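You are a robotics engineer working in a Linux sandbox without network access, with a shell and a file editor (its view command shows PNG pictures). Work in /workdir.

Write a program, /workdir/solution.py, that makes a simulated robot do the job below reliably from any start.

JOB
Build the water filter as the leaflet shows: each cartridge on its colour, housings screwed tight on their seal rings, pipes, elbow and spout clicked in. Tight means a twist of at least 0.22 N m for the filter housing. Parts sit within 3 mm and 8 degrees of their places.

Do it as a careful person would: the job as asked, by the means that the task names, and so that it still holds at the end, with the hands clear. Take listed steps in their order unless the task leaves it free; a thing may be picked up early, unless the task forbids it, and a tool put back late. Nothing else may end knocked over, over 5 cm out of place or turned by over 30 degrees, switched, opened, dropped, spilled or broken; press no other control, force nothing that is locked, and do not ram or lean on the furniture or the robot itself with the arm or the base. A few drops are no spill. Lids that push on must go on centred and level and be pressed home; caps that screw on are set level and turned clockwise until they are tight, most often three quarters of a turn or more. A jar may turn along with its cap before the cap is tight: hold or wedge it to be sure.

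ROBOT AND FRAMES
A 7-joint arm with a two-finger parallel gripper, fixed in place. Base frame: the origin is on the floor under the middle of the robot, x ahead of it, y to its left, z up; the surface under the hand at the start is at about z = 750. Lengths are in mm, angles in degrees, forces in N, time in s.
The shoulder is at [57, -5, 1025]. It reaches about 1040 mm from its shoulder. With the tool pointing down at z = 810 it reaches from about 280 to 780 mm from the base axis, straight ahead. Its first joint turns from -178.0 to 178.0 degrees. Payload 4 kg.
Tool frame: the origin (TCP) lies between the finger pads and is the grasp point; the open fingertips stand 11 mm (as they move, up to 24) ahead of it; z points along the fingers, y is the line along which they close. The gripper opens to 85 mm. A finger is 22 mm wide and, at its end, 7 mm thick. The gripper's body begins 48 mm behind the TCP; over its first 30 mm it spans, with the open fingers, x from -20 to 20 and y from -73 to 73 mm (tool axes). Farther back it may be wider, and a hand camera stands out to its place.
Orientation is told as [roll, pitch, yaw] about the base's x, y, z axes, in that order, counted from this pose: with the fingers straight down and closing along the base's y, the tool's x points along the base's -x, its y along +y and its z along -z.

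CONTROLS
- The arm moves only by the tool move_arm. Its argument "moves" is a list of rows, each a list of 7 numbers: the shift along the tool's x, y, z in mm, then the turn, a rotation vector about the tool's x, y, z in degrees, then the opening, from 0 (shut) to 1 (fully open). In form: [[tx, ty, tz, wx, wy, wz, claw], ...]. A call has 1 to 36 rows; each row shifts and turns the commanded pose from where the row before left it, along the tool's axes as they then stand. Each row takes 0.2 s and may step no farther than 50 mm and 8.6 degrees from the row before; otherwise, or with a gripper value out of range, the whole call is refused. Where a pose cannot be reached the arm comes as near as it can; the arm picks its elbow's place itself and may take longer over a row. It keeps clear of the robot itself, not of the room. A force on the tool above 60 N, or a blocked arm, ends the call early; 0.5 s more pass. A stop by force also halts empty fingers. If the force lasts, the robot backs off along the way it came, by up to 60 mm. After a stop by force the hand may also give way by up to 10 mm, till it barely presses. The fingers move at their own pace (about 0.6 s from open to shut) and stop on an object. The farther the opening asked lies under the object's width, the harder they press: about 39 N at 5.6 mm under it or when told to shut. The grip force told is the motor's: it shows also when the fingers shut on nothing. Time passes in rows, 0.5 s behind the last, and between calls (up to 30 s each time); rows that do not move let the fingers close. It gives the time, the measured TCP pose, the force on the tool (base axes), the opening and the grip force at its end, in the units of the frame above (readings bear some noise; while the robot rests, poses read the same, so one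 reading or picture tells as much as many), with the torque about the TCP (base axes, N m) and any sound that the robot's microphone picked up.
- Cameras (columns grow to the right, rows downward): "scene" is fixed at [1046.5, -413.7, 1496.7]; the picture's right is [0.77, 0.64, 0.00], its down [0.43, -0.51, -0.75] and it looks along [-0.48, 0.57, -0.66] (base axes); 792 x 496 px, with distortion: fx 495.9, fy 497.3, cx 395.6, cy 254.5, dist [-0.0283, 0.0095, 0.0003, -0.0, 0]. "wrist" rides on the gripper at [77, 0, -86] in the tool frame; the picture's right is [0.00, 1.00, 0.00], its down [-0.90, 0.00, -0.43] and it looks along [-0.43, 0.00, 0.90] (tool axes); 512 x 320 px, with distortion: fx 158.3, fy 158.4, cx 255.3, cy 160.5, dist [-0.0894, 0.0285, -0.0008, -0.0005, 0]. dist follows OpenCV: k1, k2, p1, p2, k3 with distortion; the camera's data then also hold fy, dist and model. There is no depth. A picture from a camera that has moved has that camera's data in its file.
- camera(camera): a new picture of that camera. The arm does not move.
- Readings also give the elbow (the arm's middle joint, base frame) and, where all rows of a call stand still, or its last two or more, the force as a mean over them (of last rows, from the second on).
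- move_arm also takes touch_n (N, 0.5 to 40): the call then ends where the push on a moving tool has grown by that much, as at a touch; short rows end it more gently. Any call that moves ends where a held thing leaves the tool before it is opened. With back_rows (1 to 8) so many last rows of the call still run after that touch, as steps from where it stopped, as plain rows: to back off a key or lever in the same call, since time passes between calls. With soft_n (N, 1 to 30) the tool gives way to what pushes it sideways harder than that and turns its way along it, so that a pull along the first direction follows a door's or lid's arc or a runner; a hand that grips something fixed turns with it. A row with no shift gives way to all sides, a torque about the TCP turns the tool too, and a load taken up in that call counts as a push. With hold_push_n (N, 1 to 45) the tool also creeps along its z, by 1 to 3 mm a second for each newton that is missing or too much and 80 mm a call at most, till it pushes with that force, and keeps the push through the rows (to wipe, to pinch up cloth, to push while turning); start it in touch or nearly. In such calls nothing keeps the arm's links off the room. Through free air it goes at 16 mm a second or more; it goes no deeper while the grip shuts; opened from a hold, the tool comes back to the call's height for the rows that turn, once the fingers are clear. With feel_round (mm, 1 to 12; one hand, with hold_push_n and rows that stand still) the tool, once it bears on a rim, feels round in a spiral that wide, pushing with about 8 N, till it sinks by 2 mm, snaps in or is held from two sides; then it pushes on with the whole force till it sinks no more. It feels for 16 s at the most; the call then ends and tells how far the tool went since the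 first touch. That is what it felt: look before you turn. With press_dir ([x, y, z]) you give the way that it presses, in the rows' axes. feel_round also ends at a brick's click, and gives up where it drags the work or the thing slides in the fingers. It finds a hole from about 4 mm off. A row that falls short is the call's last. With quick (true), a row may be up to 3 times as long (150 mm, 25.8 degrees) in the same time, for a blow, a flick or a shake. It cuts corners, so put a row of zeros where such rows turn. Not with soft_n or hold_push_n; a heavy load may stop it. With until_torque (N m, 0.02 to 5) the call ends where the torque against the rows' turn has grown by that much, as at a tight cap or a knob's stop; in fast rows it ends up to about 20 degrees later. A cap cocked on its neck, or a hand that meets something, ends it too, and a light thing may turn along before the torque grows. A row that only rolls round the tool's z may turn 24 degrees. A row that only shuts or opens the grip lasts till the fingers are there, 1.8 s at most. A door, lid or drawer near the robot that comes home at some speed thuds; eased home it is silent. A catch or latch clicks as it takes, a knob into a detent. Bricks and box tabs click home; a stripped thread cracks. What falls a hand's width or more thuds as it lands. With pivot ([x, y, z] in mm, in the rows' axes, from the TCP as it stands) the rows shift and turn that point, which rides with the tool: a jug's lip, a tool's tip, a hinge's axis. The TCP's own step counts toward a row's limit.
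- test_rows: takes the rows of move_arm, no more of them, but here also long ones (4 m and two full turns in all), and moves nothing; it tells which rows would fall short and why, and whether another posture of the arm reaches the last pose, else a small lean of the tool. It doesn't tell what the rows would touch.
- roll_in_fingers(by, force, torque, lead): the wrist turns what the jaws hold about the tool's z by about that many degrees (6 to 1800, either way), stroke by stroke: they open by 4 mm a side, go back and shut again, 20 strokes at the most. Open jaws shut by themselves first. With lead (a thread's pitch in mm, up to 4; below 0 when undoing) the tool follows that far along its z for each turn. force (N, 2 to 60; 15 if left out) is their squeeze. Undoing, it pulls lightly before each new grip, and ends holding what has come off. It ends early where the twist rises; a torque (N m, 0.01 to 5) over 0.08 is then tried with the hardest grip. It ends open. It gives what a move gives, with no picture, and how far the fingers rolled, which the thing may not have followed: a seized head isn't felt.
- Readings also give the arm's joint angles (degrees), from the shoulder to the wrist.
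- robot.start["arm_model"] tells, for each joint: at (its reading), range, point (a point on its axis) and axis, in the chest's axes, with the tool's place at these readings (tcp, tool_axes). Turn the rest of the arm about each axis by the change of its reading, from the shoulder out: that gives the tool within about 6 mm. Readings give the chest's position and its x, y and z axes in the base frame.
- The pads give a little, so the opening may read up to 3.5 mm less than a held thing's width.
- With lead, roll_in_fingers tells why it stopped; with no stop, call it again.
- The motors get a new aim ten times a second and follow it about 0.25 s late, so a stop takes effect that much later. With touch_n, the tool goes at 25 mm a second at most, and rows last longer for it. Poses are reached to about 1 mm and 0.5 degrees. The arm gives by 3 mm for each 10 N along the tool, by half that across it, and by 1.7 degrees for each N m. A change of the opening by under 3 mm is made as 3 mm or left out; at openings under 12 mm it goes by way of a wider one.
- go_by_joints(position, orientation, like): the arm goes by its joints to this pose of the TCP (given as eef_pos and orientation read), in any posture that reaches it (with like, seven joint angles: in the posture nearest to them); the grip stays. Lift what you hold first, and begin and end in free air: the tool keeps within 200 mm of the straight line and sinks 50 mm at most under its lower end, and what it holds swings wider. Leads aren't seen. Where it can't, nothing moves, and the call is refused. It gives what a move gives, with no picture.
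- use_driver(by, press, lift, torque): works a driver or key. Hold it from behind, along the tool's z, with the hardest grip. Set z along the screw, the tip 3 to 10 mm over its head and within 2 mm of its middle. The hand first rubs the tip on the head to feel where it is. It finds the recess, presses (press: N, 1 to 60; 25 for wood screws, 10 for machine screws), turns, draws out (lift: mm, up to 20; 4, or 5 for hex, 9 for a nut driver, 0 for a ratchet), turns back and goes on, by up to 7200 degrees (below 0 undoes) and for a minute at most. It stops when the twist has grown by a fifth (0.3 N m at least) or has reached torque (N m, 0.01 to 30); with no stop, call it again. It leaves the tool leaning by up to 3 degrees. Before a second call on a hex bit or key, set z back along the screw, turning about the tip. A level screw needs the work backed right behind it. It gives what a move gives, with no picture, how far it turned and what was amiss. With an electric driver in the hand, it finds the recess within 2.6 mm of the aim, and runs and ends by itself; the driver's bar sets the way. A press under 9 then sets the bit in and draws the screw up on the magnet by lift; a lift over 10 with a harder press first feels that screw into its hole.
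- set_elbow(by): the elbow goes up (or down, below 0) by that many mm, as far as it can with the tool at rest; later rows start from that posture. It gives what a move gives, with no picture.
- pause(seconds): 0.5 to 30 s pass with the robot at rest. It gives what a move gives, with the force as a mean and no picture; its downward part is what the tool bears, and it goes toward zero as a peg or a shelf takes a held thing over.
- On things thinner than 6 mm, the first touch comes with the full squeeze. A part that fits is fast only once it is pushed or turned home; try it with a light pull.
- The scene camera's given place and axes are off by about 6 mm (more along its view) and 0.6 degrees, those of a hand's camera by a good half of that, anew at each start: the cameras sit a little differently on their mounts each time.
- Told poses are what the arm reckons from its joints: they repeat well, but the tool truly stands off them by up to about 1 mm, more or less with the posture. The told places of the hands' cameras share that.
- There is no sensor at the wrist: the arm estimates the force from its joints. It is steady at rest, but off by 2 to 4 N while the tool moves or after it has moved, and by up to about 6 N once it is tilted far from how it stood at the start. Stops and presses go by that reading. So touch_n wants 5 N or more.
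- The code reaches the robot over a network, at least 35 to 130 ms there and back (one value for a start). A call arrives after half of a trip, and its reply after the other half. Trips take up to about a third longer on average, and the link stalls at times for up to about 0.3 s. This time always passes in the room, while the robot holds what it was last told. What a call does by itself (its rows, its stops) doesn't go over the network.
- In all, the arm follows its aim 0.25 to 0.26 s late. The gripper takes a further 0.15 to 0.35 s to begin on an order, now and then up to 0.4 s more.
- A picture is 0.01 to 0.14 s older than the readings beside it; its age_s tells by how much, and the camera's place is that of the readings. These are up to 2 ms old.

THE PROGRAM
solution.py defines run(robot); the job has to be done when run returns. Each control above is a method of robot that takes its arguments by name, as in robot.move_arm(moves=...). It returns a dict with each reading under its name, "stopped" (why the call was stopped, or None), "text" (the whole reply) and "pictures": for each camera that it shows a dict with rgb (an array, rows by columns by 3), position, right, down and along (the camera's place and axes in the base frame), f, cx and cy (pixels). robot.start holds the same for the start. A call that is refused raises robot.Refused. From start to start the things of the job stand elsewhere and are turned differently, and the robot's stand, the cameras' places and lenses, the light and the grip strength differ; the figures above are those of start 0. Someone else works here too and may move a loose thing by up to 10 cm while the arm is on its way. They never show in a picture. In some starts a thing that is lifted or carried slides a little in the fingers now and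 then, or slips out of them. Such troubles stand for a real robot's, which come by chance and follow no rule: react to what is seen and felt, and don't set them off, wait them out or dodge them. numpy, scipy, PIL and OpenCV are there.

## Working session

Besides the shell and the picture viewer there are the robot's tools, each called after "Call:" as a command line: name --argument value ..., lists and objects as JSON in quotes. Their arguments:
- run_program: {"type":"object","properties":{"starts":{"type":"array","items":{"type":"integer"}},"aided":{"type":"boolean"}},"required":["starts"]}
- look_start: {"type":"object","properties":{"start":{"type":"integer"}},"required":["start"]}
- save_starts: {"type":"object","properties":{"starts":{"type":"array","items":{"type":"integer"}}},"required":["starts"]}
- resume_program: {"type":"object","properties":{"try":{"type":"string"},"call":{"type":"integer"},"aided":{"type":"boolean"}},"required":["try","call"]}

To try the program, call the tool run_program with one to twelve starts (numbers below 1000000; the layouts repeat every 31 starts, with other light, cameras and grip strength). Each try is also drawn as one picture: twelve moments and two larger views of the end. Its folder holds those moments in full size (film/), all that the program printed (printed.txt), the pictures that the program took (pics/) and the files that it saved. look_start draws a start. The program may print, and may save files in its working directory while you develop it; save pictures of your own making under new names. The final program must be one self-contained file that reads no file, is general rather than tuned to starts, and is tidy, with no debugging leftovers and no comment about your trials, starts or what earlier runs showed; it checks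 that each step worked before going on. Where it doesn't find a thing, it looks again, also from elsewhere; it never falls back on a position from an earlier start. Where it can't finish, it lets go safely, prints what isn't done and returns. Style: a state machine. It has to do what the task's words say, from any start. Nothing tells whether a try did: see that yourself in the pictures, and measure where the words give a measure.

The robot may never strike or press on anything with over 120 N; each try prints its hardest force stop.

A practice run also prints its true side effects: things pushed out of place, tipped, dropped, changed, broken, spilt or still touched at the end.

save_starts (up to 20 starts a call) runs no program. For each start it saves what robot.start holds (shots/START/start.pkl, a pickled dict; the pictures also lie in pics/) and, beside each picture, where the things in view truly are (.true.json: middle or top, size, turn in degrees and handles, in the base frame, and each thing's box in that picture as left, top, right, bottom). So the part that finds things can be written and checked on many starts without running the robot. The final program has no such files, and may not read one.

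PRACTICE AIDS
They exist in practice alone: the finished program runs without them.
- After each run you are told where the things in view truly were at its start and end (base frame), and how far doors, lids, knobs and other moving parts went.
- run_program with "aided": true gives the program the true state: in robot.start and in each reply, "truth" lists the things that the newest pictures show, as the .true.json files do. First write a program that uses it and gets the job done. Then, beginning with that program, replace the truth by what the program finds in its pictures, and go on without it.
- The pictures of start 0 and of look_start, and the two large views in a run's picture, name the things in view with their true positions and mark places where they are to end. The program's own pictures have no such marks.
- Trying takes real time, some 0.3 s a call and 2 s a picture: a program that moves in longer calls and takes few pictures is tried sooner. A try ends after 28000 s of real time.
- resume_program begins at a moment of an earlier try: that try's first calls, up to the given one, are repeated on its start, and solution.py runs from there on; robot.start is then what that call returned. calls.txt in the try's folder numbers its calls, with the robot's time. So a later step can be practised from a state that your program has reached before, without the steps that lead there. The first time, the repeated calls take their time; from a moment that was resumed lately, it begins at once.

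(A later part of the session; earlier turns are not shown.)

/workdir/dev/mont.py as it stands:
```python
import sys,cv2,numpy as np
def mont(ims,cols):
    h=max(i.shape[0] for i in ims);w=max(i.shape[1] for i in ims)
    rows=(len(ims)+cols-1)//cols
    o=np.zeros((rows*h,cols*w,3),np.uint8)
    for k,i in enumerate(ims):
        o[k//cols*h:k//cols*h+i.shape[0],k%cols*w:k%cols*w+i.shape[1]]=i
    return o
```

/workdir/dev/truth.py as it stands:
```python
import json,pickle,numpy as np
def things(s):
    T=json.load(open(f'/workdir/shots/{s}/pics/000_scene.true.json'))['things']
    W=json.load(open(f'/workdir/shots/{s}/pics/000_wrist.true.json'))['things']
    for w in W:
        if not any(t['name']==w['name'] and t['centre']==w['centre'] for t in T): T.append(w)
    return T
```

```bash
cd /workdir; python3 - <<'E'
import pickle,cv2,numpy as np
# rectify the leaflet from start 3 and 25
def rect(s,q):
    im=pickle.load(open(f'/workdir/shots/{s}/start.pkl','rb'))['pictures']['scene']['rgb'][:,:,::-1]
    H=cv2.getPerspectiveTransform(np.float32(q),np.float32([[0,0],[1260,0],[1260,900],[0,900]]))
    return cv2.convertScaleAbs(cv2.warpPerspective(im,H,(1260,900),flags=cv2.INTER_CUBIC),alpha=1.9)
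cv2.imwrite('dev/z.png',rect(3,[[470,43],[686,158],[587,317],[410,195]]))
E
```

```text
(no output)
```

View /workdir/dev/z.png

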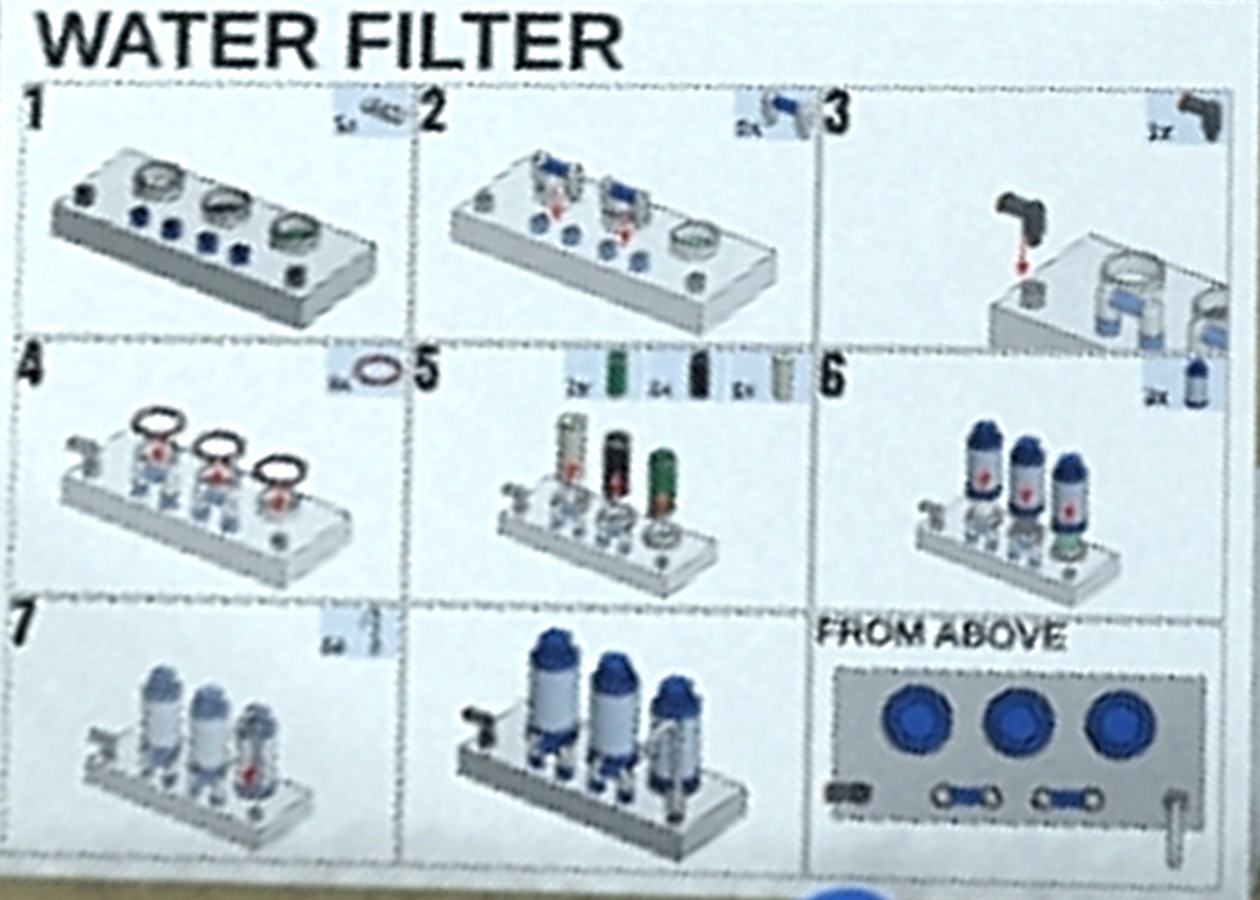

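View /workdir/runs/003_start5/pics/000_scene.png

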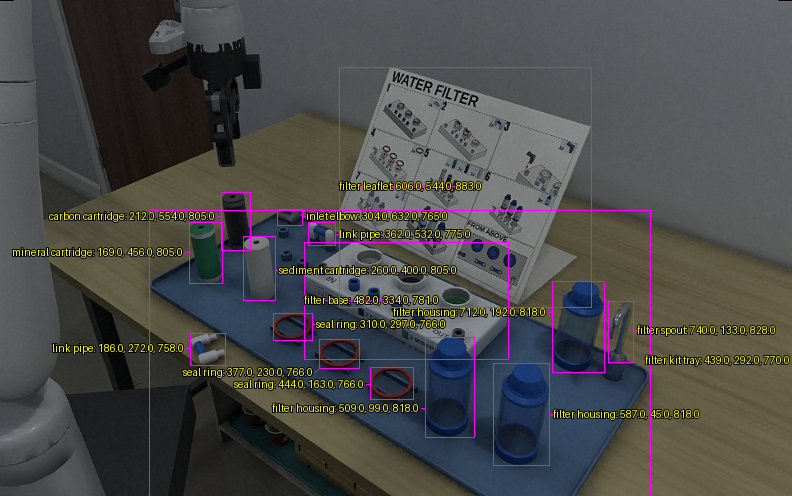

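```bash
cd /workdir
cat > dev/x_head.py <<'E'
import numpy as np, cv2, pickle, time, os
from scipy.spatial.transform import Rotation as Rot
R0=np.diag([-1.,1,-1])
def rot(ax,deg): 
    v=np.eye(3)['xyz'.index(ax)] if isinstance(ax,str) else np.array(ax,float)/np.linalg.norm(ax)
    return Rot.from_rotvec(v*np.radians(deg)).as_matrix()
class A:
    def __init__(s,robot):
        s.r=robot; s.last=robot.start; s.g=1.0; s.pics=[]
    @property
    def p(s): return np.array(s.last['eef_pos'],float)
    @property
    def R(s): return Rot.from_euler('xyz',s.last['orientation'],degrees=True).as_matrix()@R0
    def rows(s,p,R,step=45,astep=8):
        p0,Ra=s.p,s.R
        w=Rot.from_matrix(Ra.T@R).as_rotvec(degrees=True)
        n=int(max(1,np.ceil(np.linalg.norm(p-p0)/step),np.ceil(np.linalg.norm(w)/astep)))
        out=[]
        for i in range(n):
            Ri=Ra@Rot.from_rotvec(w*i/n,degrees=True).as_matrix()
            out.append([*map(float,Ri.T@(p-p0)/n),*map(float,w/n),s.g])
        return out
    def go(s,p,R=None,step=45,still=0,**k):
        p=np.array(p,float); R=s.R if R is None else R
        t=time.time()
        s.last=s.r.move_arm(moves=s.rows(p,R,step)+[[0,0,0,0,0,0,s.g]]*still,**k)
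        l=s.last
        print('go',np.round(p,1),'err',np.round(s.p-p,1),np.round(Rot.from_matrix(s.R@R.T).as_rotvec(degrees=True),2),'F',l['wrist_force'],'w',l['grip_width'],l['stopped'],'t',l['t'],'rt %.1f'%(time.time()-t),list(l.get('pictures',{})))
        return l
    def grip(s,g):
        s.g=g; s.last=s.r.move_arm(moves=[[0,0,0,0,0,0,g]]*2); print('grip',g,s.last['grip_width'],s.last['gripper_force'],s.last['eef_pos'],s.last['wrist_force'])
    def pic(s,name,cam='wrist'):
        t=time.time()
        r=s.r.camera(camera=cam); p=dict(r['pictures'][cam]); p['name']=name; p['tp']=s.p; p['tR']=s.R; p['truth']=r.get('truth'); p['w']=s.last['grip_width']
        s.pics.append(p); pickle.dump(s.pics,open('pics.pkl','wb')); return r
E
cat dev/x_head.py > solution.py; cat >> solution.py <<'E'
def run(robot):
    a=A(robot)
    print(os.getcwd()); print(robot.start['truth'])
    T=robot.start['truth']; T=T['things'] if isinstance(T,dict) else T
    b=[t for t in T if t['name']=='filter base'][0]
    B=rot('z',b['yaw']); c=np.array(b['centre'],float); c[2]=755
    Rd=B@rot('z',90)@R0
    def over(p,h,R):
        p=np.array(p,float); a.go([*(p+R@np.array([0,0,0]))[:2],h],R,still=2)
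    r=a.go(c+B@[0,-100,300],Rd,still=2); print(r['text']); print(r.keys())
    r=a.pic('high'); print(r['text']); print(r.keys())
    for x in (-200,0,200):
        a.go(c+B@[x,-40,200],Rd,still=2); a.pic('mid%d'%x)
    a.go(c+B@[0,-20,200],Rd)
    for x in (-100,0,100):
        a.go(c+B@[x,-10,85],Rd,still=2); a.pic('low%d'%x)
    a.go(c+B@[100,-10,200],Rd)
    a.go(c+B@[0,0,200],Rd@rot('y',25))
    a.pic('tilt')
    a.grip(0.4); a.pic('g.4'); a.grip(0); a.pic('g0')
E
```

```text
(no output)
```

Call:
run_program --starts '[0]' --aided true

```text
start 0: the program ran to its end; ended at 19 s after 22 calls; force stops 0; side effects: none; picture: runs/004_start0/film.png
truly, at the start (base frame, mm): filter base middle [637.0, 296.0, 781.0], turned -46.0 degrees; seal ring middle [465.0, 260.0, 766.0], turned -46.0 degrees; sediment cartridge middle [415.0, 374.0, 805.0], turned 34.0 degrees; seal ring middle [531.0, 193.0, 766.0], turned -46.0 degrees; carbon cartridge middle [383.0, 532.0, 805.0], turned -155.0 degrees; seal ring middle [598.0, 125.0, 766.0], turned -46.0 degrees; mineral cartridge middle [295.0, 381.0, 805.0], turned 29.0 degrees; filter housing middle [865.0, 148.0, 818.0], turned 127.0 degrees; filter housing middle [756.0, 102.0, 818.0], turned 76.0 degrees; filter housing middle [718.0, -25.0, 818.0], turned -10.0 degrees; link pipe middle [536.0, 577.0, 769.0], turned -122.0 degrees; link pipe middle [426.0, 306.0, 773.0], turned -122.0 degrees; inlet elbow middle [375.0, 466.0, 763.0], turned 71.0 degrees; filter spout middle [919.0, 46.0, 761.0], turned -122.0 degrees; filter kit tray middle [594.0, 254.0, 770.0], turned -46.0 degrees
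truly, at the end (base frame, mm): filter base middle [637.0, 296.0, 781.0], turned -46.0 degrees; seal ring middle [465.0, 260.0, 766.0], turned -46.0 degrees; sediment cartridge middle [415.0, 374.0, 805.0], turned 34.0 degrees; seal ring middle [531.0, 193.0, 766.0], turned -46.0 degrees; carbon cartridge middle [383.0, 532.0, 805.0], turned -155.0 degrees; seal ring middle [598.0, 125.0, 766.0], turned -46.0 degrees; mineral cartridge middle [295.0, 381.0, 805.0], turned 29.0 degrees; filter housing middle [865.0, 148.0, 818.0], turned 127.0 degrees; filter housing middle [756.0, 102.0, 818.0], turned 76.0 degrees; filter housing middle [718.0, -25.0, 818.0], turned -10.0 degrees; link pipe middle [536.0, 577.0, 769.0], turned -122.0 degrees; link pipe middle [426.0, 306.0, 773.0], turned -122.0 degrees; inlet elbow middle [375.0, 466.0, 763.0], turned 71.0 degrees; filter spout middle [919.0, 46.0, 761.0], turned -122.0 degrees; filter kit tray middle [594.0, 254.0, 770.0], turned -46.0 degrees; filter leaflet middle [821.0, 488.0, 883.0], turned -39.0 degrees
, 'tilt': 0, 'foot_top_z': [755.0, 792.0]}, {'name': 'inlet elbow', 'centre': [375.0, 466.0, 763.0], 'size': [37.0, 16.0, 37.0], 'yaw': 71.0, 'tilt': 90, 'foot_top_z': [755.0, 771.0]}, {'name': 'filter spout', 'centre': [919.0, 46.0, 761.0], 'size': [20.0, 65.0, 144.0], 'yaw': -122.0, 'tilt': 85, 'foot_top_z': [739.0, 784.0]}, {'name': 'filter kit tray', 'centre': [594.0, 254.0, 770.0], 'size': [740.0, 320.0, 41.0], 'yaw': -46.0, 'tilt': 0, 'foot_top_z': [750.0, 791.0]}]
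go [ 565.1  226.5 1055. ] err [-0.2  0.3 -0.3] [0.07 0.07 0.  ] F [-0.3, -2.4, 0.1] w 85.2 None t 2.2 rt 1.7 []
t: 2.2
eef_pos: [564.9, 226.8, 1054.7]
orientation: [0.1, 0.0, 44.0]
wrist_force: [-0.3, -2.4, 0.1]
mean force: [0.39, -2.32, 0.57]
wrist_torque: [0.41, -0.19, -0.12]
grip_width: 85.2
gripper_force: 0.1
joint angles: [-0.4, 47.3, -66.2, 55.1, 42.7, 98.3, 175.0]
elbow: [365.0, -10.9, 1314.2]
joints allow a turn about the tool's z of: [360.0, 0.0]
chest position: [0.1, -0.0, 1024.7]
chest axes: [[1.0, 0.0, 0.0], [0.0, 1.0, 0.0], [0.0, 0.0, 1.0]]
dict_keys(['stopped', 'text', 't', 'eef_pos', 'orientation', 'wrist_force', 'mean force', 'wrist_torque', 'grip_width', 'gripper_force', 'joint angles', 'elbow', "joints allow a turn about the tool's z of", 'chest position', 'chest axes', 'truth', 'pictures'])
taken
dict_keys(['stopped', 'text', 'taken', 'truth', 'pictures'])
go [469.3 412.1 955. ] err [ 0.4 -0.4 -0.2] [ 0.07 -0.21 -0.1 ] F [-1.3, -2.9, 1.9] w 85.2 None t 4.4 rt 1.6 []
go [608.2 268.2 955. ] err [ 0.6  0.4 -0.2] [-0.14  0.29 -0.  ] F [-2.4, 0.1, 0.4] w 85.2 None t 6.4 rt 1.5 []
go [747.2 124.3 955. ] err [-90.6  91.6  -0.7] [ 0.14 -0.   -0.5 ] F [-0.7, -1.7, 1.3] w 85.2 None t 8.9 rt 1.8 []
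go [622.6 282.1 955. ] err [-0.   0.1 -0.1] [-0.35 -0.06  0.1 ] F [1.0, -3.1, -0.6] w 85.2 None t 9.9 rt 0.7 []
go [560.3 361.  840. ] err [0.2 1.3 0.9] [ 0.42 -0.01  0.1 ] F [-1.8, -1.2, 1.7] w 85.2 None t 11.6 rt 1.2 []
go [629.8 289.1 840. ] err [ 0.2 -1.2 -0.2] [-0.28  0.29 -0.2 ] F [0.0, -1.7, 1.1] w 85.2 None t 13.2 rt 1.1 []
go [699.3 217.1 840. ] err [-18.2  17.9   0. ] [-0.07 -0.21 -0.2 ] F [0.2, -2.7, 2.2] w 85.2 None t 14.6 rt 1.0 []
go [699.3 217.1 955. ] err [ -17.7   16.4 -110.8] [-0.   -0.14 -0.2 ] F [-0.5, -1.5, 1.7] w 85.2 None t 15.4 rt 0.6 []
go [637. 296. 955.] err [  43.6  -62.2 -108.4] [ 16.84 -17.94  -0.64] F [0.6, -1.0, 0.9] w 85.2 None t 16.1 rt 0.5 []
grip 0.4 34.5 0.0 [680.6, 233.7, 846.4] [0.7, -1.1, 0.9]
grip 0 0.0 28.7 [680.6, 233.7, 846.4] [0.7, -1.0, 0.9]
```

```bash
cd /workdir; ls -R runs/004_start0; cat runs/004_start0/calls.txt | cut -c1-200; head -c 300 runs/004_start0/printed.txt; python3 - <<'E'
import sys; sys.path.insert(0,'/workdir/dev')
from mont import *
import pickle,glob
P=pickle.load(open(glob.glob('runs/004_start0/**/pics.pkl',recursive=True)[0],'rb'))
ims=[cv2.convertScaleAbs(cv2.resize(p['rgb'][:,:,::-1],None,fx=1.75,fy=1.75,interpolation=cv2.INTER_CUBIC),alpha=1.4) for p in P]
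cv2.imwrite('dev/z.png',mont([ims[i] for i in (0,1,2,4,5,8)],2))
E
```

```text
runs/004_start0:
calls.txt
film
film.png
pics
pics.pkl
printed.txt
solution.py

runs/004_start0/film:
00_0s.png
01_0s.png
02_6s.png
03_6s.png
04_6s.png
05_12s.png
06_12s.png
07_18s.png
08_18s.png
09_18s.png
10_19s.png
11_19s.png

runs/004_start0/pics:
000_scene.json
000_scene.png
000_wrist.json
000_wrist.png
002_wrist.json
002_wrist.png
004_wrist.json
004_wrist.png
007_wrist.json
007_wrist.png
009_wrist.json
009_wrist.png
013_wrist.json
013_wrist.png
015_wrist.json
015_wrist.png
017_wrist.json
017_wrist.png
020_wrist.json
020_wrist.png
023_wrist.json
023_wrist.png
025_wrist.json
025_wrist.png
1 2.2 s move_arm
2 2.2 s camera
3 4.4 s move_arm
4 4.4 s camera
5 6.4 s move_arm
6 6.4 s camera
7 8.9 s move_arm
8 8.9 s camera
9 9.9 s move_arm
10 11.6 s move_arm
11 11.7 s camera
12 13.2 s move_arm
13 13.2 s camera
14 14.6 s move_arm
15 14.6 s camera
16 15.4 s move_arm
17 16.1 s move_arm
18 16.2 s camera
19 17.7 s move_arm
20 17.8 s camera
21 19.4 s move_arm
22 19.4 s camera
/workdir/runs/004_start0
[{'name': 'filter base', 'centre': [637.0, 296.0, 781.0], 'size': [310.0, 128.0, 53.0], 'yaw': -46.0, 'tilt': 0, 'foot_top_z': [755.0, 808.0]}, {'name': 'seal ring', 'centre': [465.0, 260.0, 766.0], 'size': [58.0, 58.0, 5.0], 'yaw': -46.0, 'tilt': 0, 'foot_top_z': [764.0, 76
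```

View /workdir/dev/z.png

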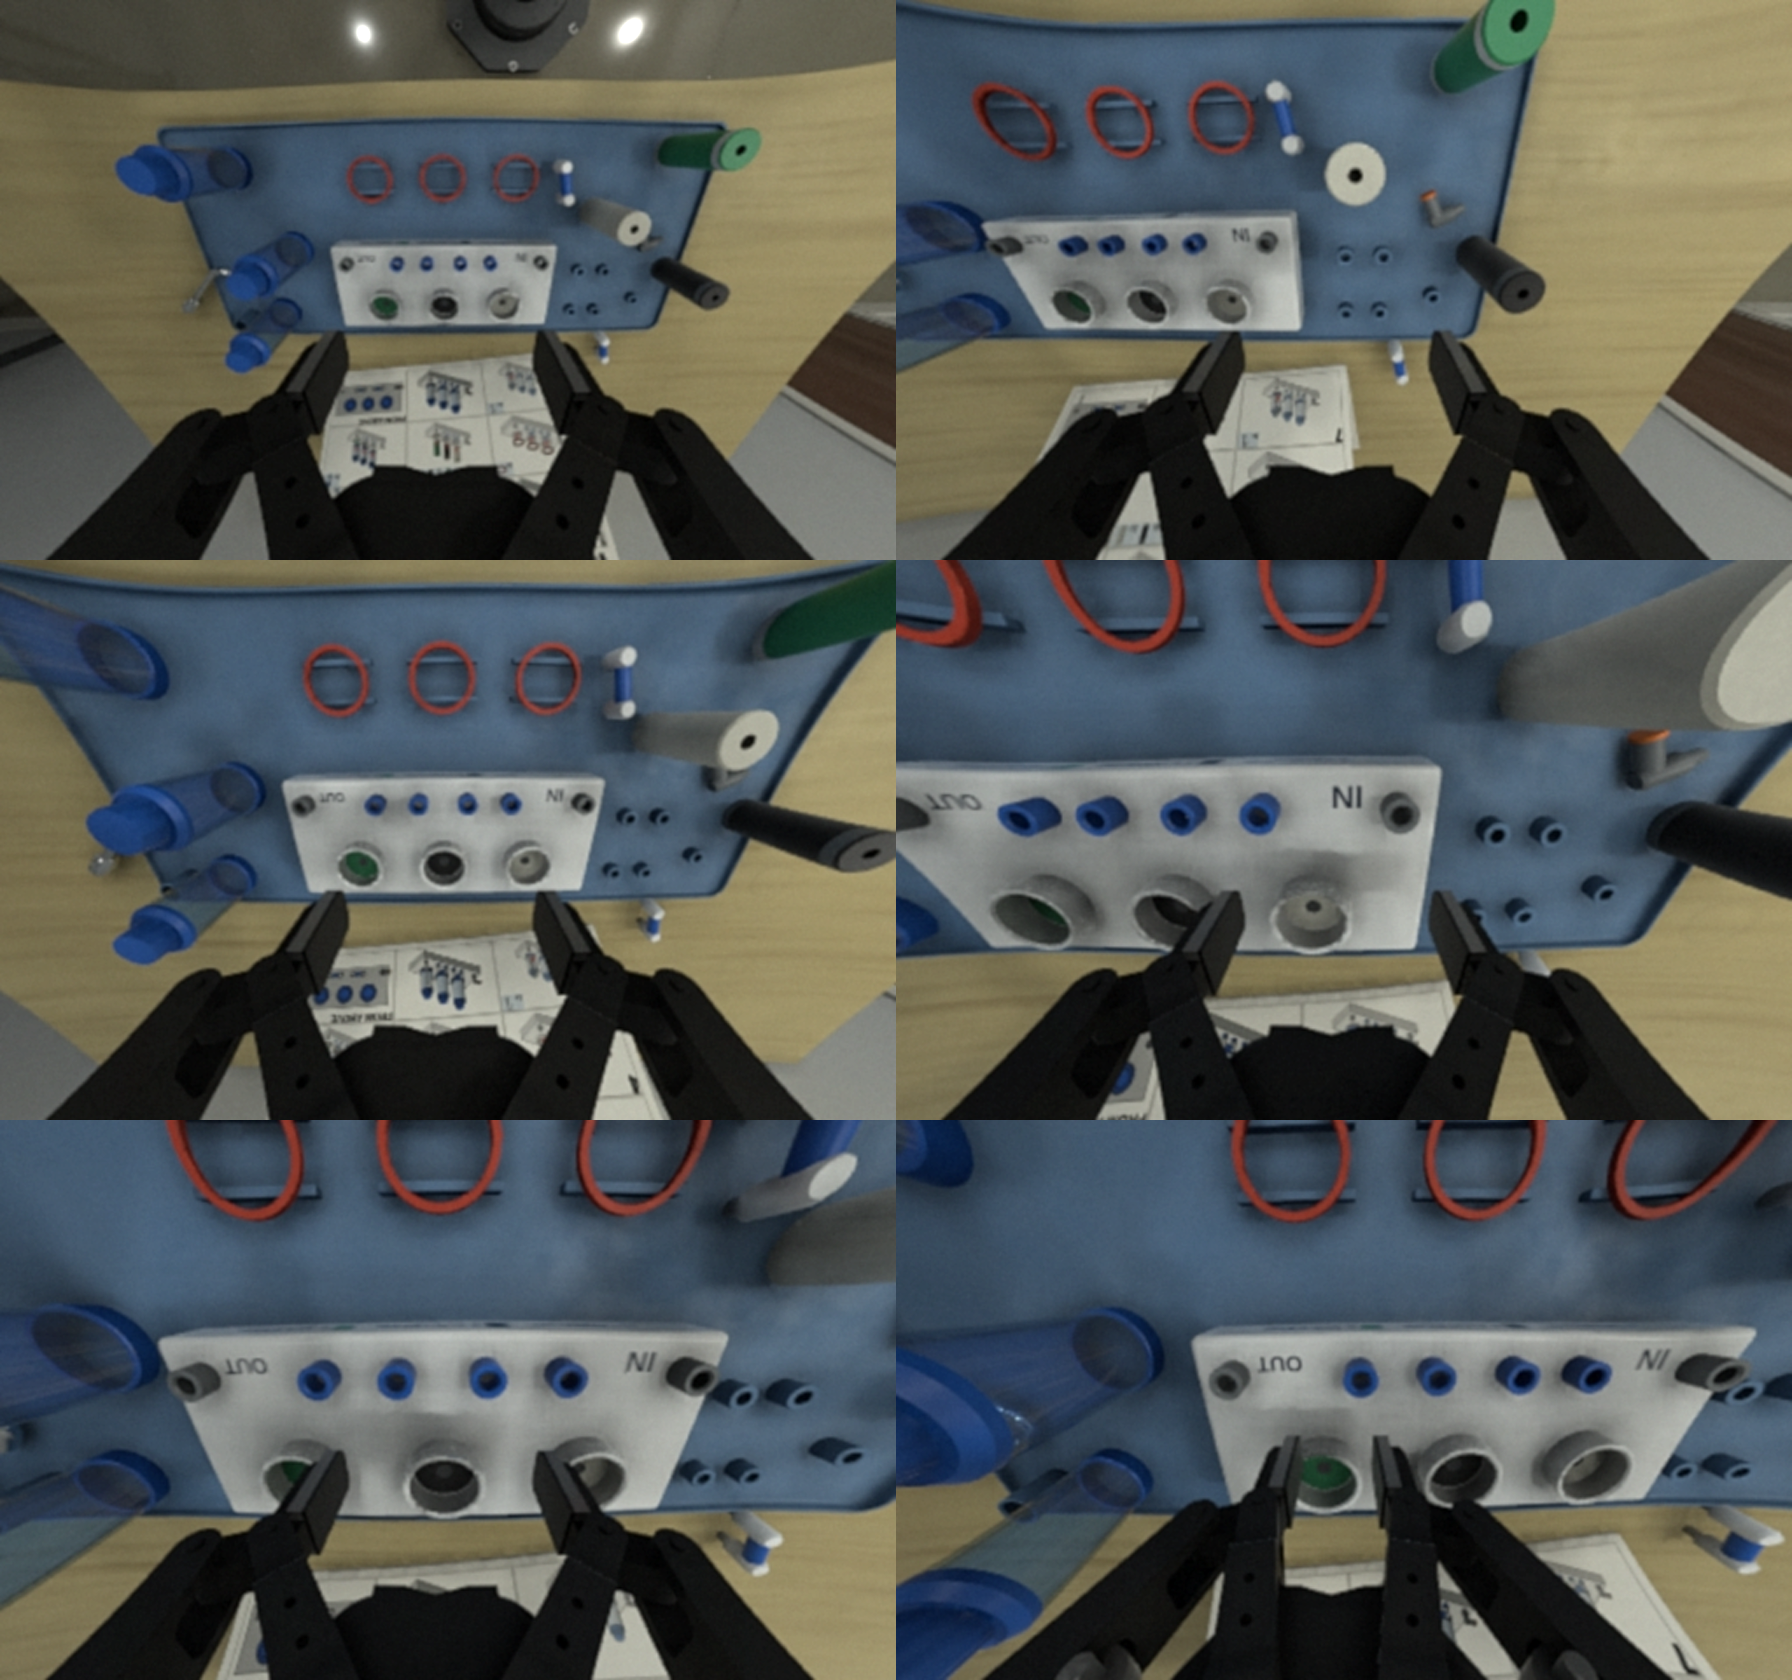

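```bash
cd /workdir
cat >> dev/x_head.py <<'E'
SH=np.array([60.,0,1024.7]); L1,L2,L3=420.8,314.4,309.5
LO=np.array([-175,-126,-175,2,-175,-117,-175.]); HI=np.array([175,126,175,145,175,117,175.])
def ik(p,R,sw):
    w=p-L3*R[:,2]-SH; d=np.linalg.norm(w)
    if d>L1+L2-3: return None
    u=w/d; a=(L1*L1-L2*L2+d*d)/(2*d); h=np.sqrt(L1*L1-a*a)
    up=np.array([0,0,1.])-u*u[2]; up/=np.linalg.norm(up)
    e=u*a+h*(rot(u,sw)@up)
    q1=np.degrees(np.arctan2(e[1],e[0])); q2=np.degrees(np.arccos(e[2]/L1))
    M=rot('z',q1)@rot('y',q2); f=M.T@(w-e)/L2
    q3=-np.degrees(np.arctan2(f[1],f[0])); q4=np.degrees(np.arccos(f[2]))
    M=M@rot('z',-q3)@rot('y',q4); z=M.T@R[:,2]
    q5=-np.degrees(np.arctan2(z[1],z[0])); q6=np.degrees(np.arccos(z[2]))
    M=M@rot('z',-q5)@rot('y',q6); x=M.T@R[:,0]
    q7=(180-np.degrees(np.arctan2(x[1],x[0]))+180)%360-180
    return np.array([q1,q2,q3,q4,q5,q6,q7])
def best(p,R):
    for sw in (0,15,-15,30,-30,45,-45):
        q=ik(p,R,sw)
        if q is not None and (q>LO+4).all() and (q<HI-4).all(): return q
def jump(s,p,R):
    p=np.array(p,float); q=best(p,R)
    if q is None: print('no ik',p); return False
    o=Rot.from_matrix(R@R0.T).as_euler('xyz',degrees=True); t=time.time(); t0=s.last['t']
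    try: s.last=l=s.r.go_by_joints(position=list(map(float,p)),orientation=list(map(float,o)),like=list(map(float,q)))
    except s.r.Refused as e: print('refused',e); return False
    print('jump err',np.round(s.p-p,1),np.round(Rot.from_matrix(s.R@R.T).as_rotvec(degrees=True),2),'dq',np.round(l['joint angles']-q),l['stopped'],'dt %.1f rt %.1f'%(l['t']-t0,time.time()-t)); return True
A.jump=jump
def down(yaw,tilt=0):
    # camera side toward azimuth yaw; tilt>0 turns the fingers toward the camera side
    return rot('z',yaw+180)@R0@rot('y',tilt)
def getT(robot,name):
    return [t for t in robot.start['truth'] if t['name']==name]
E
cat dev/x_head.py > solution.py; cat >> solution.py <<'E'
def run(robot):
    a=A(robot)
    b=getT(robot,'filter base')[0]
    by=b['yaw'];B=rot('z',by); c=np.array(b['centre'],float); c[2]=755
    a.jump(c+B@[0,-150,300],down(by+90)); a.pic('high')
    for x,y,h,yaw,tilt in [(0,-100,190,90,0),(0,-80,110,90,0),(-90,-80,80,90,0),(60,-80,80,90,0),(0,-80,110,90,0),(-30,0,110,0,0),(-30,0,110,180,0),(0,0,140,240,0),(0,0,140,90,0),(0,0,140,-60,0),(0,-60,140,90,0),(0,-60,120,90,35),(0,-40,100,90,-25)]:
        if a.jump(c+B@[x,y,h],down(by+yaw,tilt)):
            a.last=robot.pause(seconds=0.5); a.pic('base')
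    a.jump(c+B@[0,-150,200],down(by+90))
    for name in ['inlet elbow','link pipe','filter spout']:
      for t in getT(robot,name):
        p=np.array(t['centre'],float)
        if np.hypot(*p[:2])>720: continue
        az=np.degrees(np.arctan2(p[1],p[0]))
        for dy in (-120,0,120):
            R=down(az+dy)
            if a.jump(p+[0,0,170],R):
                q=p-R[:,0]*30; q[2]=a.p[2]-95
                a.go(q,R,touch_n=8) if 0 else a.go(q,R,still=2)
                a.pic(name); a.go(p+[0,0,170],R)
E
python3 - <<'E'
exec(open('/workdir/dev/x_head.py').read())
print(ik(np.array([242.6, 390.5, 1025.8]),R0,0))
for sw in (-35,35): print(ik(np.array([447.8, 102.7, 1091.5]),R0,sw))
E
```

```text
[ 6.49389445e+01  1.79593089e+01  1.15558101e-14  8.86171897e+01
 -3.71764203e-15  7.34235013e+01  1.15061055e+02]
[  64.06789127   25.51067817   76.25110028   84.22646138  -24.73137038
   89.36686901 -168.94510453]
[-34.40193679  25.51067817 -76.25110028  84.22646138  24.73137038
  89.36686901 139.27915005]
```

Call:
run_program --starts '[29,18]' --aided true

```text
start 29: the program ran to its end; ended at 227 s after 90 calls; force stops 0; side effects: none; picture: runs/005_start29/film.png
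truly, at the start (base frame, mm): filter base middle [532.0, 264.0, 781.0], turned -45.0 degrees; seal ring middle [361.0, 226.0, 766.0], turned -45.0 degrees; sediment cartridge middle [327.0, 308.0, 805.0], turned 125.0 degrees; seal ring middle [428.0, 159.0, 766.0], turned -45.0 degrees; carbon cartridge middle [320.0, 397.0, 805.0], turned 132.0 degrees; seal ring middle [495.0, 92.0, 766.0], turned -45.0 degrees; mineral cartridge middle [208.0, 406.0, 805.0], turned 61.0 degrees; filter housing middle [687.0, 126.0, 818.0], turned -139.0 degrees; filter housing middle [584.0, 38.0, 818.0], turned 34.0 degrees; filter housing middle [675.0, -67.0, 818.0], turned 81.0 degrees; link pipe middle [407.0, 412.0, 773.0], turned 81.0 degrees; link pipe middle [392.0, 279.0, 773.0], turned 130.0 degrees; inlet elbow middle [120.0, 340.0, 758.0], turned -109.0 degrees; filter spout middle [600.0, -96.0, 766.0], turned -53.0 degrees; filter kit tray middle [490.0, 221.0, 770.0], turned -45.0 degrees
truly, at the end (base frame, mm): filter base middle [532.0, 264.0, 781.0], turned -45.0 degrees; seal ring middle [361.0, 226.0, 766.0], turned -45.0 degrees; sediment cartridge middle [327.0, 309.0, 805.0], turned 123.0 degrees; seal ring middle [428.0, 159.0, 766.0], turned -45.0 degrees; carbon cartridge middle [320.0, 397.0, 805.0], turned 132.0 degrees; seal ring middle [495.0, 92.0, 766.0], turned -45.0 degrees; mineral cartridge middle [208.0, 406.0, 805.0], turned 61.0 degrees; filter housing middle [687.0, 126.0, 818.0], turned -139.0 degrees; filter housing middle [584.0, 38.0, 818.0], turned 34.0 degrees; filter housing middle [675.0, -67.0, 818.0], turned 81.0 degrees; link pipe middle [407.0, 412.0, 773.0], turned 81.0 degrees; link pipe middle [392.0, 279.0,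 773.0], turned 130.0 degrees; inlet elbow middle [120.0, 340.0, 758.0], turned -109.0 degrees; filter spout middle [600.0, -96.0, 766.0], turned -53.0 degrees; filter kit tray middle [490.0, 221.0, 770.0], turned -45.0 degrees
.  1.  0. -1.] None dt 6.7 rt 2.7
go [385.9 390.7 848. ] err [ 0.4 -0.5  0. ] [-0.14 -0.    0.15] F [-0.8, 1.6, -0.9] w 85.1 None t 146.1 rt 1.1 []
go [407. 412. 943.] err [0.  0.1 0.8] [ 0.28 -0.14  0.25] F [-1.6, 2.1, -0.7] w 85.1 None t 147.3 rt 0.5 []
jump err [0.2 0.3 0.3] [-0.07  0.12 -0.15] dq [-0.  0. -0. -0.  0.  0. -0.] None dt 6.8 rt 2.9
go [436.  404.4 848.3] err [ 0.1 -0.3 -1.1] [-0.07  0.12 -0.15] F [-0.2, 1.0, -0.2] w 85.1 None t 155.7 rt 1.0 []
go [407. 412. 943.] err [-0.7  0.   1.8] [ 0.29 -0.49  0.25] F [-1.1, 1.8, -0.5] w 85.1 None t 157.1 rt 0.7 []
jump err [-0.3  0.   0. ] [ 0.19  0.12 -0.14] dq [ 1. -0.  1.  0. -1. -0.  1.] None dt 12.8 rt 5.2
go [389.2 308.9 848. ] err [3.  0.2 7.9] [ 0.28  0.23 -0.04] F [1.5, 0.6, 17.2] w 82.8 None t 171.5 rt 1.6 []
go [392. 279. 943.] err [-3.1 -0.1 -7.6] [-0.27 -0.33 -0.04] F [-2.1, 1.9, -1.5] w 85.1 None t 172.7 rt 1.3 []
jump err [-0.4 -0.3  0.5] [-0.22 -0.03 -0.04] dq [-1. -0. -1. -0.  1.  0. -1.] None dt 6.8 rt 2.7
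go [367.6 261.6 848.5] err [2.8 1.6 6.4] [ 1.14 -0.05 -0.24] F [1.5, 0.7, 16.3] w 82.8 None t 181.1 rt 1.5 []
go [392. 279. 943.] err [-2.4  0.1 -7.2] [-0.72 -0.02  0.16] F [-3.5, 1.7, -1.4] w 85.1 None t 182.3 rt 1.4 []
jump err [ 0.2 -0.2  0. ] [-0.13 -0.05 -0.14] dq [-3.  0. -3. -0.  2.  0. -1.] None dt 6.8 rt 2.7
go [419.3 266.5 848. ] err [ 0.   0.3 -0.2] [0.17 0.14 0.36] F [-2.1, 1.3, -0.9] w 85.1 None t 190.7 rt 1.0 []
go [392. 279. 943.] err [-0.4  0.6  0. ] [-0.04 -0.09 -0.14] F [-1.6, 0.9, -0.8] w 85.1 None t 192.1 rt 0.6 []
jump err [-0.1  0.   0.4] [ 0.08 -0.06 -0.01] dq [-0. -0.  0.  0. -0. -0.  0.] None dt 12.4 rt 5.4
go [618.9 -72.7 841.4] err [ 0.1  0.2 -0.8] [ 0.08 -0.06 -0.01] F [-1.9, 0.9, -0.5] w 85.1 None t 206.1 rt 1.2 []
go [600. -96. 936.] err [ 0.  -0.2  0.6] [ 0.16 -0.13  0.09] F [-1.1, 2.4, -0.6] w 85.1 None t 207.3 rt 0.7 []
jump err [0.  0.3 0.4] [ 0.11  0.08 -0.11] dq [-1.  0. -1. -0.  0.  0. -0.] None dt 6.8 rt 2.9
go [570.4 -91.3 841.4] err [-0.1 -1.  -1. ] [ 0.11  0.08 -0.11] F [-2.1, 2.6, 1.2] w 85.1 None t 215.7 rt 0.7 []
go [600. -96. 936.] err [-0.5  1.3  1.1] [ 0.08 -0.11  0.39] F [-2.2, 1.2, -0.7] w 85.1 None t 217.1 rt 0.7 []
jump err [-0.1 -0.4  0.3] [ 0.13 -0.06  0.09] dq [-0.  0.  1. -0. -1.  0.  1.] None dt 6.8 rt 2.9
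go [ 610.7 -124.   841.3] err [-0.  -0.1 -0.2] [0.09 0.04 0.09] F [-1.4, 2.0, 0.1] w 85.1 None t 225.5 rt 0.6 []
go [600. -96. 936.] err [-0.7  1.3  0.1] [-0.47 -0.18 -0.01] F [-1.0, 1.2, -1.4] w 85.1 None t 226.7 rt 0.5 []

start 18: the program ran to its end; ended at 191 s after 78 calls; force stops 0; side effects: none; picture: runs/005_start18/film.png
truly, at the start (base frame, mm): filter base middle [472.0, 311.0, 781.0], turned -46.0 degrees; seal ring middle [299.0, 277.0, 766.0], turned -46.0 degrees; sediment cartridge middle [196.0, 383.0, 805.0], turned -92.0 degrees; seal ring middle [365.0, 209.0, 766.0], turned -46.0 degrees; carbon cartridge middle [218.0, 461.0, 805.0], turned -20.0 degrees; seal ring middle [431.0, 140.0, 766.0], turned -46.0 degrees; mineral cartridge middle [105.0, 438.0, 805.0], turned 0.0 degrees; filter housing middle [671.0, 188.0, 818.0], turned 44.0 degrees; filter housing middle [605.0, 25.0, 818.0], turned 43.0 degrees; filter housing middle [498.0, 29.0, 818.0], turned 27.0 degrees; link pipe middle [385.0, 504.0, 773.0], turned 81.0 degrees; link pipe middle [298.0, 449.0, 775.0], turned -141.0 degrees; inlet elbow middle [278.0, 572.0, 763.0], turned 138.0 degrees; filter spout middle [744.0, 100.0, 766.0], turned -44.0 degrees; filter kit tray middle [428.0, 270.0, 770.0], turned -46.0 degrees
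truly, at the end (base frame, mm): filter base middle [472.0, 311.0, 781.0], turned -46.0 degrees; seal ring middle [299.0, 277.0, 766.0], turned -46.0 degrees; sediment cartridge middle [196.0, 383.0, 805.0], turned -92.0 degrees; seal ring middle [365.0, 209.0, 766.0], turned -46.0 degrees; carbon cartridge middle [218.0, 461.0, 805.0], turned -22.0 degrees; seal ring middle [431.0, 140.0, 766.0], turned -46.0 degrees; mineral cartridge middle [105.0, 438.0, 805.0], turned 0.0 degrees; filter housing middle [671.0, 188.0, 818.0], turned 44.0 degrees; filter housing middle [605.0, 25.0, 818.0], turned 43.0 degrees; filter housing middle [498.0, 29.0, 818.0], turned 27.0 degrees; link pipe middle [385.0, 504.0, 773.0], turned 81.0 degrees; link pipe middle [298.0, 449.0, 775.0], turned -141.0 degrees; inlet elbow middle [278.0, 572.0, 763.0], turned 138.0 degrees; filter spout middle [744.0, 100.0, 766.0], turned -44.0 degrees; filter kit tray middle [428.0, 270.0, 770.0], turned -46.0 degrees; filter leaflet middle [660.0, 503.0, 883.0], turned -57.0 degrees
 0. -3. -0.  2.  0. -1.] None dt 6.8 rt 2.9
go [264.9 545.  838. ] err [ 0.3 -0.3  0.1] [-0.13 -0.05  0.02] F [0.0, -0.3, 0.6] w 85.1 None t 110.5 rt 1.0 []
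go [278. 572. 933.] err [-0.1 -1.1 -0.4] [ 0.05 -0.13  0.02] F [0.1, -0.4, 0.0] w 85.1 None t 111.8 rt 0.5 []
jump err [0.3 0.  0.3] [ 0.09  0.11 -0.08] dq [-1.  0. -3. -0.  2. -0. -1.] None dt 6.7 rt 2.8
go [307.9 574.1 838.3] err [ 0.3  0.2 -0.6] [ 0.09  0.11 -0.08] F [-1.5, -0.6, 0.4] w 85.1 None t 120.1 rt 1.2 []
go [278. 572. 933.] err [-1.1  0.1  0.8] [-0.18 -0.21  0.42] F [-0.1, -0.5, -0.4] w 85.1 None t 121.3 rt 0.6 []
jump err [-0.4  0.6  0. ] [ 0.08 -0.18  0.18] dq [ 0. -0.  1.  0. -1. -0.  1.] None dt 12.8 rt 5.4
go [373.5 531.7 848. ] err [ 0.3 -0.8 -0.3] [-0.09 -0.04 -0.32] F [0.0, 0.6, 1.5] w 85.1 None t 135.6 rt 1.3 []
go [385. 504. 943.] err [0.2 0.4 0.5] [-0.13  0.05  0.18] F [-0.1, -0.6, 0.7] w 85.1 None t 137.0 rt 0.6 []
jump err [-0.4 -0.1  0.1] [ 0.06  0.08 -0.22] dq [-1.  0. -2. -0.  1.  0. -1.] None dt 6.8 rt 2.9
go [366.8 480.2 848.1] err [0.5 0.2 0.1] [-0.26 -0.18  0.28] F [-0.2, -0.6, -0.4] w 85.1 None t 145.3 rt 1.1 []
go [385. 504. 943.] err [ 0.1 -0.6 -0.3] [0.28 0.04 0.18] F [-0.9, -0.5, 0.1] w 85.1 None t 146.6 rt 0.7 []
jump err [ 0.  -0.4  0.1] [ 0.13  0.19 -0.12] dq [-2. -0. -3.  0.  2. -0. -1.] None dt 6.7 rt 3.4
go [414.8 500.1 848.1] err [0.5 0.1 0.2] [-0.32 -0.16 -0.12] F [-1.0, -0.3, 1.1] w 85.1 None t 154.9 rt 1.0 []
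go [385. 504. 943.] err [-0.9 -0.4  0.6] [ 0.2  -0.03  0.38] F [-0.4, 0.2, -0.5] w 85.1 None t 156.2 rt 0.7 []
jump err [-0.1  0.5  0.2] [ 0.04 -0.09  0.07] dq [ 0. -0.  1.  0. -0. -0.  1.] None dt 12.8 rt 5.2
go [284.6 475.9 850.2] err [-0.2 -0.7 -0.4] [ 0.04 -0.09  0.17] F [-0.7, 0.4, 0.0] w 85.1 None t 170.6 rt 1.6 []
go [298. 449. 945.] err [0.8 0.2 0.7] [ 0.    0.   -0.03] F [-0.6, 0.8, -0.7] w 85.1 None t 172.0 rt 1.0 []
jump err [-0.2 -0.1  0.4] [-0.22  0.03 -0.13] dq [-1.  0. -1. -0.  1.  0. -1.] None dt 6.7 rt 2.6
go [281.4 424.  850.4] err [ 0.2 -0.4 -0.6] [ 0.03 -0.14  0.27] F [-0.4, 0.4, 1.2] w 85.1 None t 180.3 rt 1.4 []
go [298. 449. 945.] err [0.3 0.3 0.7] [ 0.19 -0.25 -0.23] F [-1.0, -0.4, -0.6] w 85.1 None t 181.5 rt 1.0 []
jump err [0.3 0.  0.3] [ 0.21  0.09 -0.23] dq [-3.  0. -4.  0.  2. -0. -2.] None dt 6.8 rt 2.6
go [327.9 447.1 850.3] err [ 0.2 -0.2 -0.4] [-0.22 -0.29  0.27] F [-0.7, -0.8, 1.0] w 85.1 None t 189.8 rt 1.0 []
go [298. 449. 945.] err [0.2 0.3 1. ] [0.01 0.2  0.27] F [-1.1, -1.1, -0.7] w 85.1 None t 191.1 rt 0.5 []
```

```bash
cd /workdir; ls -la --time-style=full-iso runs/*/printed.txt runs/*/solution.py
```

```text
-rw-r--r-- 1 agent agent 4196 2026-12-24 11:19:44.327104218 +0000 runs/004_start0/printed.txt
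-rw-r--r-- 1 agent agent 2782 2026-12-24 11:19:21.155486534 +0000 runs/004_start0/solution.py
-rw-r--r-- 1 agent agent 4331 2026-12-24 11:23:41.261558087 +0000 runs/005_start18/printed.txt
-rw-r--r-- 1 agent agent 4810 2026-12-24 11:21:53.231493277 +0000 runs/005_start18/solution.py
-rw-r--r-- 1 agent agent 5295 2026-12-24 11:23:59.808478282 +0000 runs/005_start29/printed.txt
-rw-r--r-- 1 agent agent 4810 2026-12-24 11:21:52.794281425 +0000 runs/005_start29/solution.py
```

```bash
cd /workdir
cat > dev/cam.py <<'E'
import numpy as np,cv2
def proj(p,X):
    M=np.array([p['right'],p['down'],p['along']]); c=(np.asarray(X,float)-p['position'])@M.T
    x=c[...,0]/c[...,2]; y=c[...,1]/c[...,2]; k1,k2,p1,p2,k3=p['dist']; r=x*x+y*y; s=1+r*(k1+r*(k2+r*k3))
    return np.stack([p['f']*(x*s+2*p1*x*y+p2*(r+2*x*x))+p['cx'],p['fy']*(y*s+p1*(r+2*y*y)+2*p2*x*y)+p['cy']],-1)
def crop(p,X,half,n=400,gain=1.5):
    # undistorted view aimed at X, +-half mm
    X=np.array(X,float); z=X-p['position']; z/=np.linalg.norm(z); x=p['right']-z*(z@p['right']); x/=np.linalg.norm(x); y=np.cross(z,x)
    g=np.linspace(-half,half,n); G=X+g[None,:,None]*x+g[:,None,None]*y
    uv=proj(p,G).astype(np.float32)
    return cv2.convertScaleAbs(cv2.remap(np.ascontiguousarray(p['rgb'][:,:,::-1]),uv[...,0],uv[...,1],cv2.INTER_CUBIC),alpha=gain)
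E
python3 - <<'E'
import sys; sys.path.insert(0,'/workdir/dev')
from mont import *; from cam import *; from truth import *
ims=[]
for s in (29,18):
    P=pickle.load(open(f'runs/005_start{s}/pics.pkl','rb'))
    for p in P:
        if p['name'] in('base','high'): continue
        t=min([t for t in things(s) if t['name']==p['name']],key=lambda t:np.linalg.norm(t['centre']-p['tp']))
        ims.append(crop(p,t['centre'],85 if 'spout' in p['name'] else 40,300))
cv2.imwrite('dev/z.png',mont(ims,6))
E
```

```text
(no output)
```

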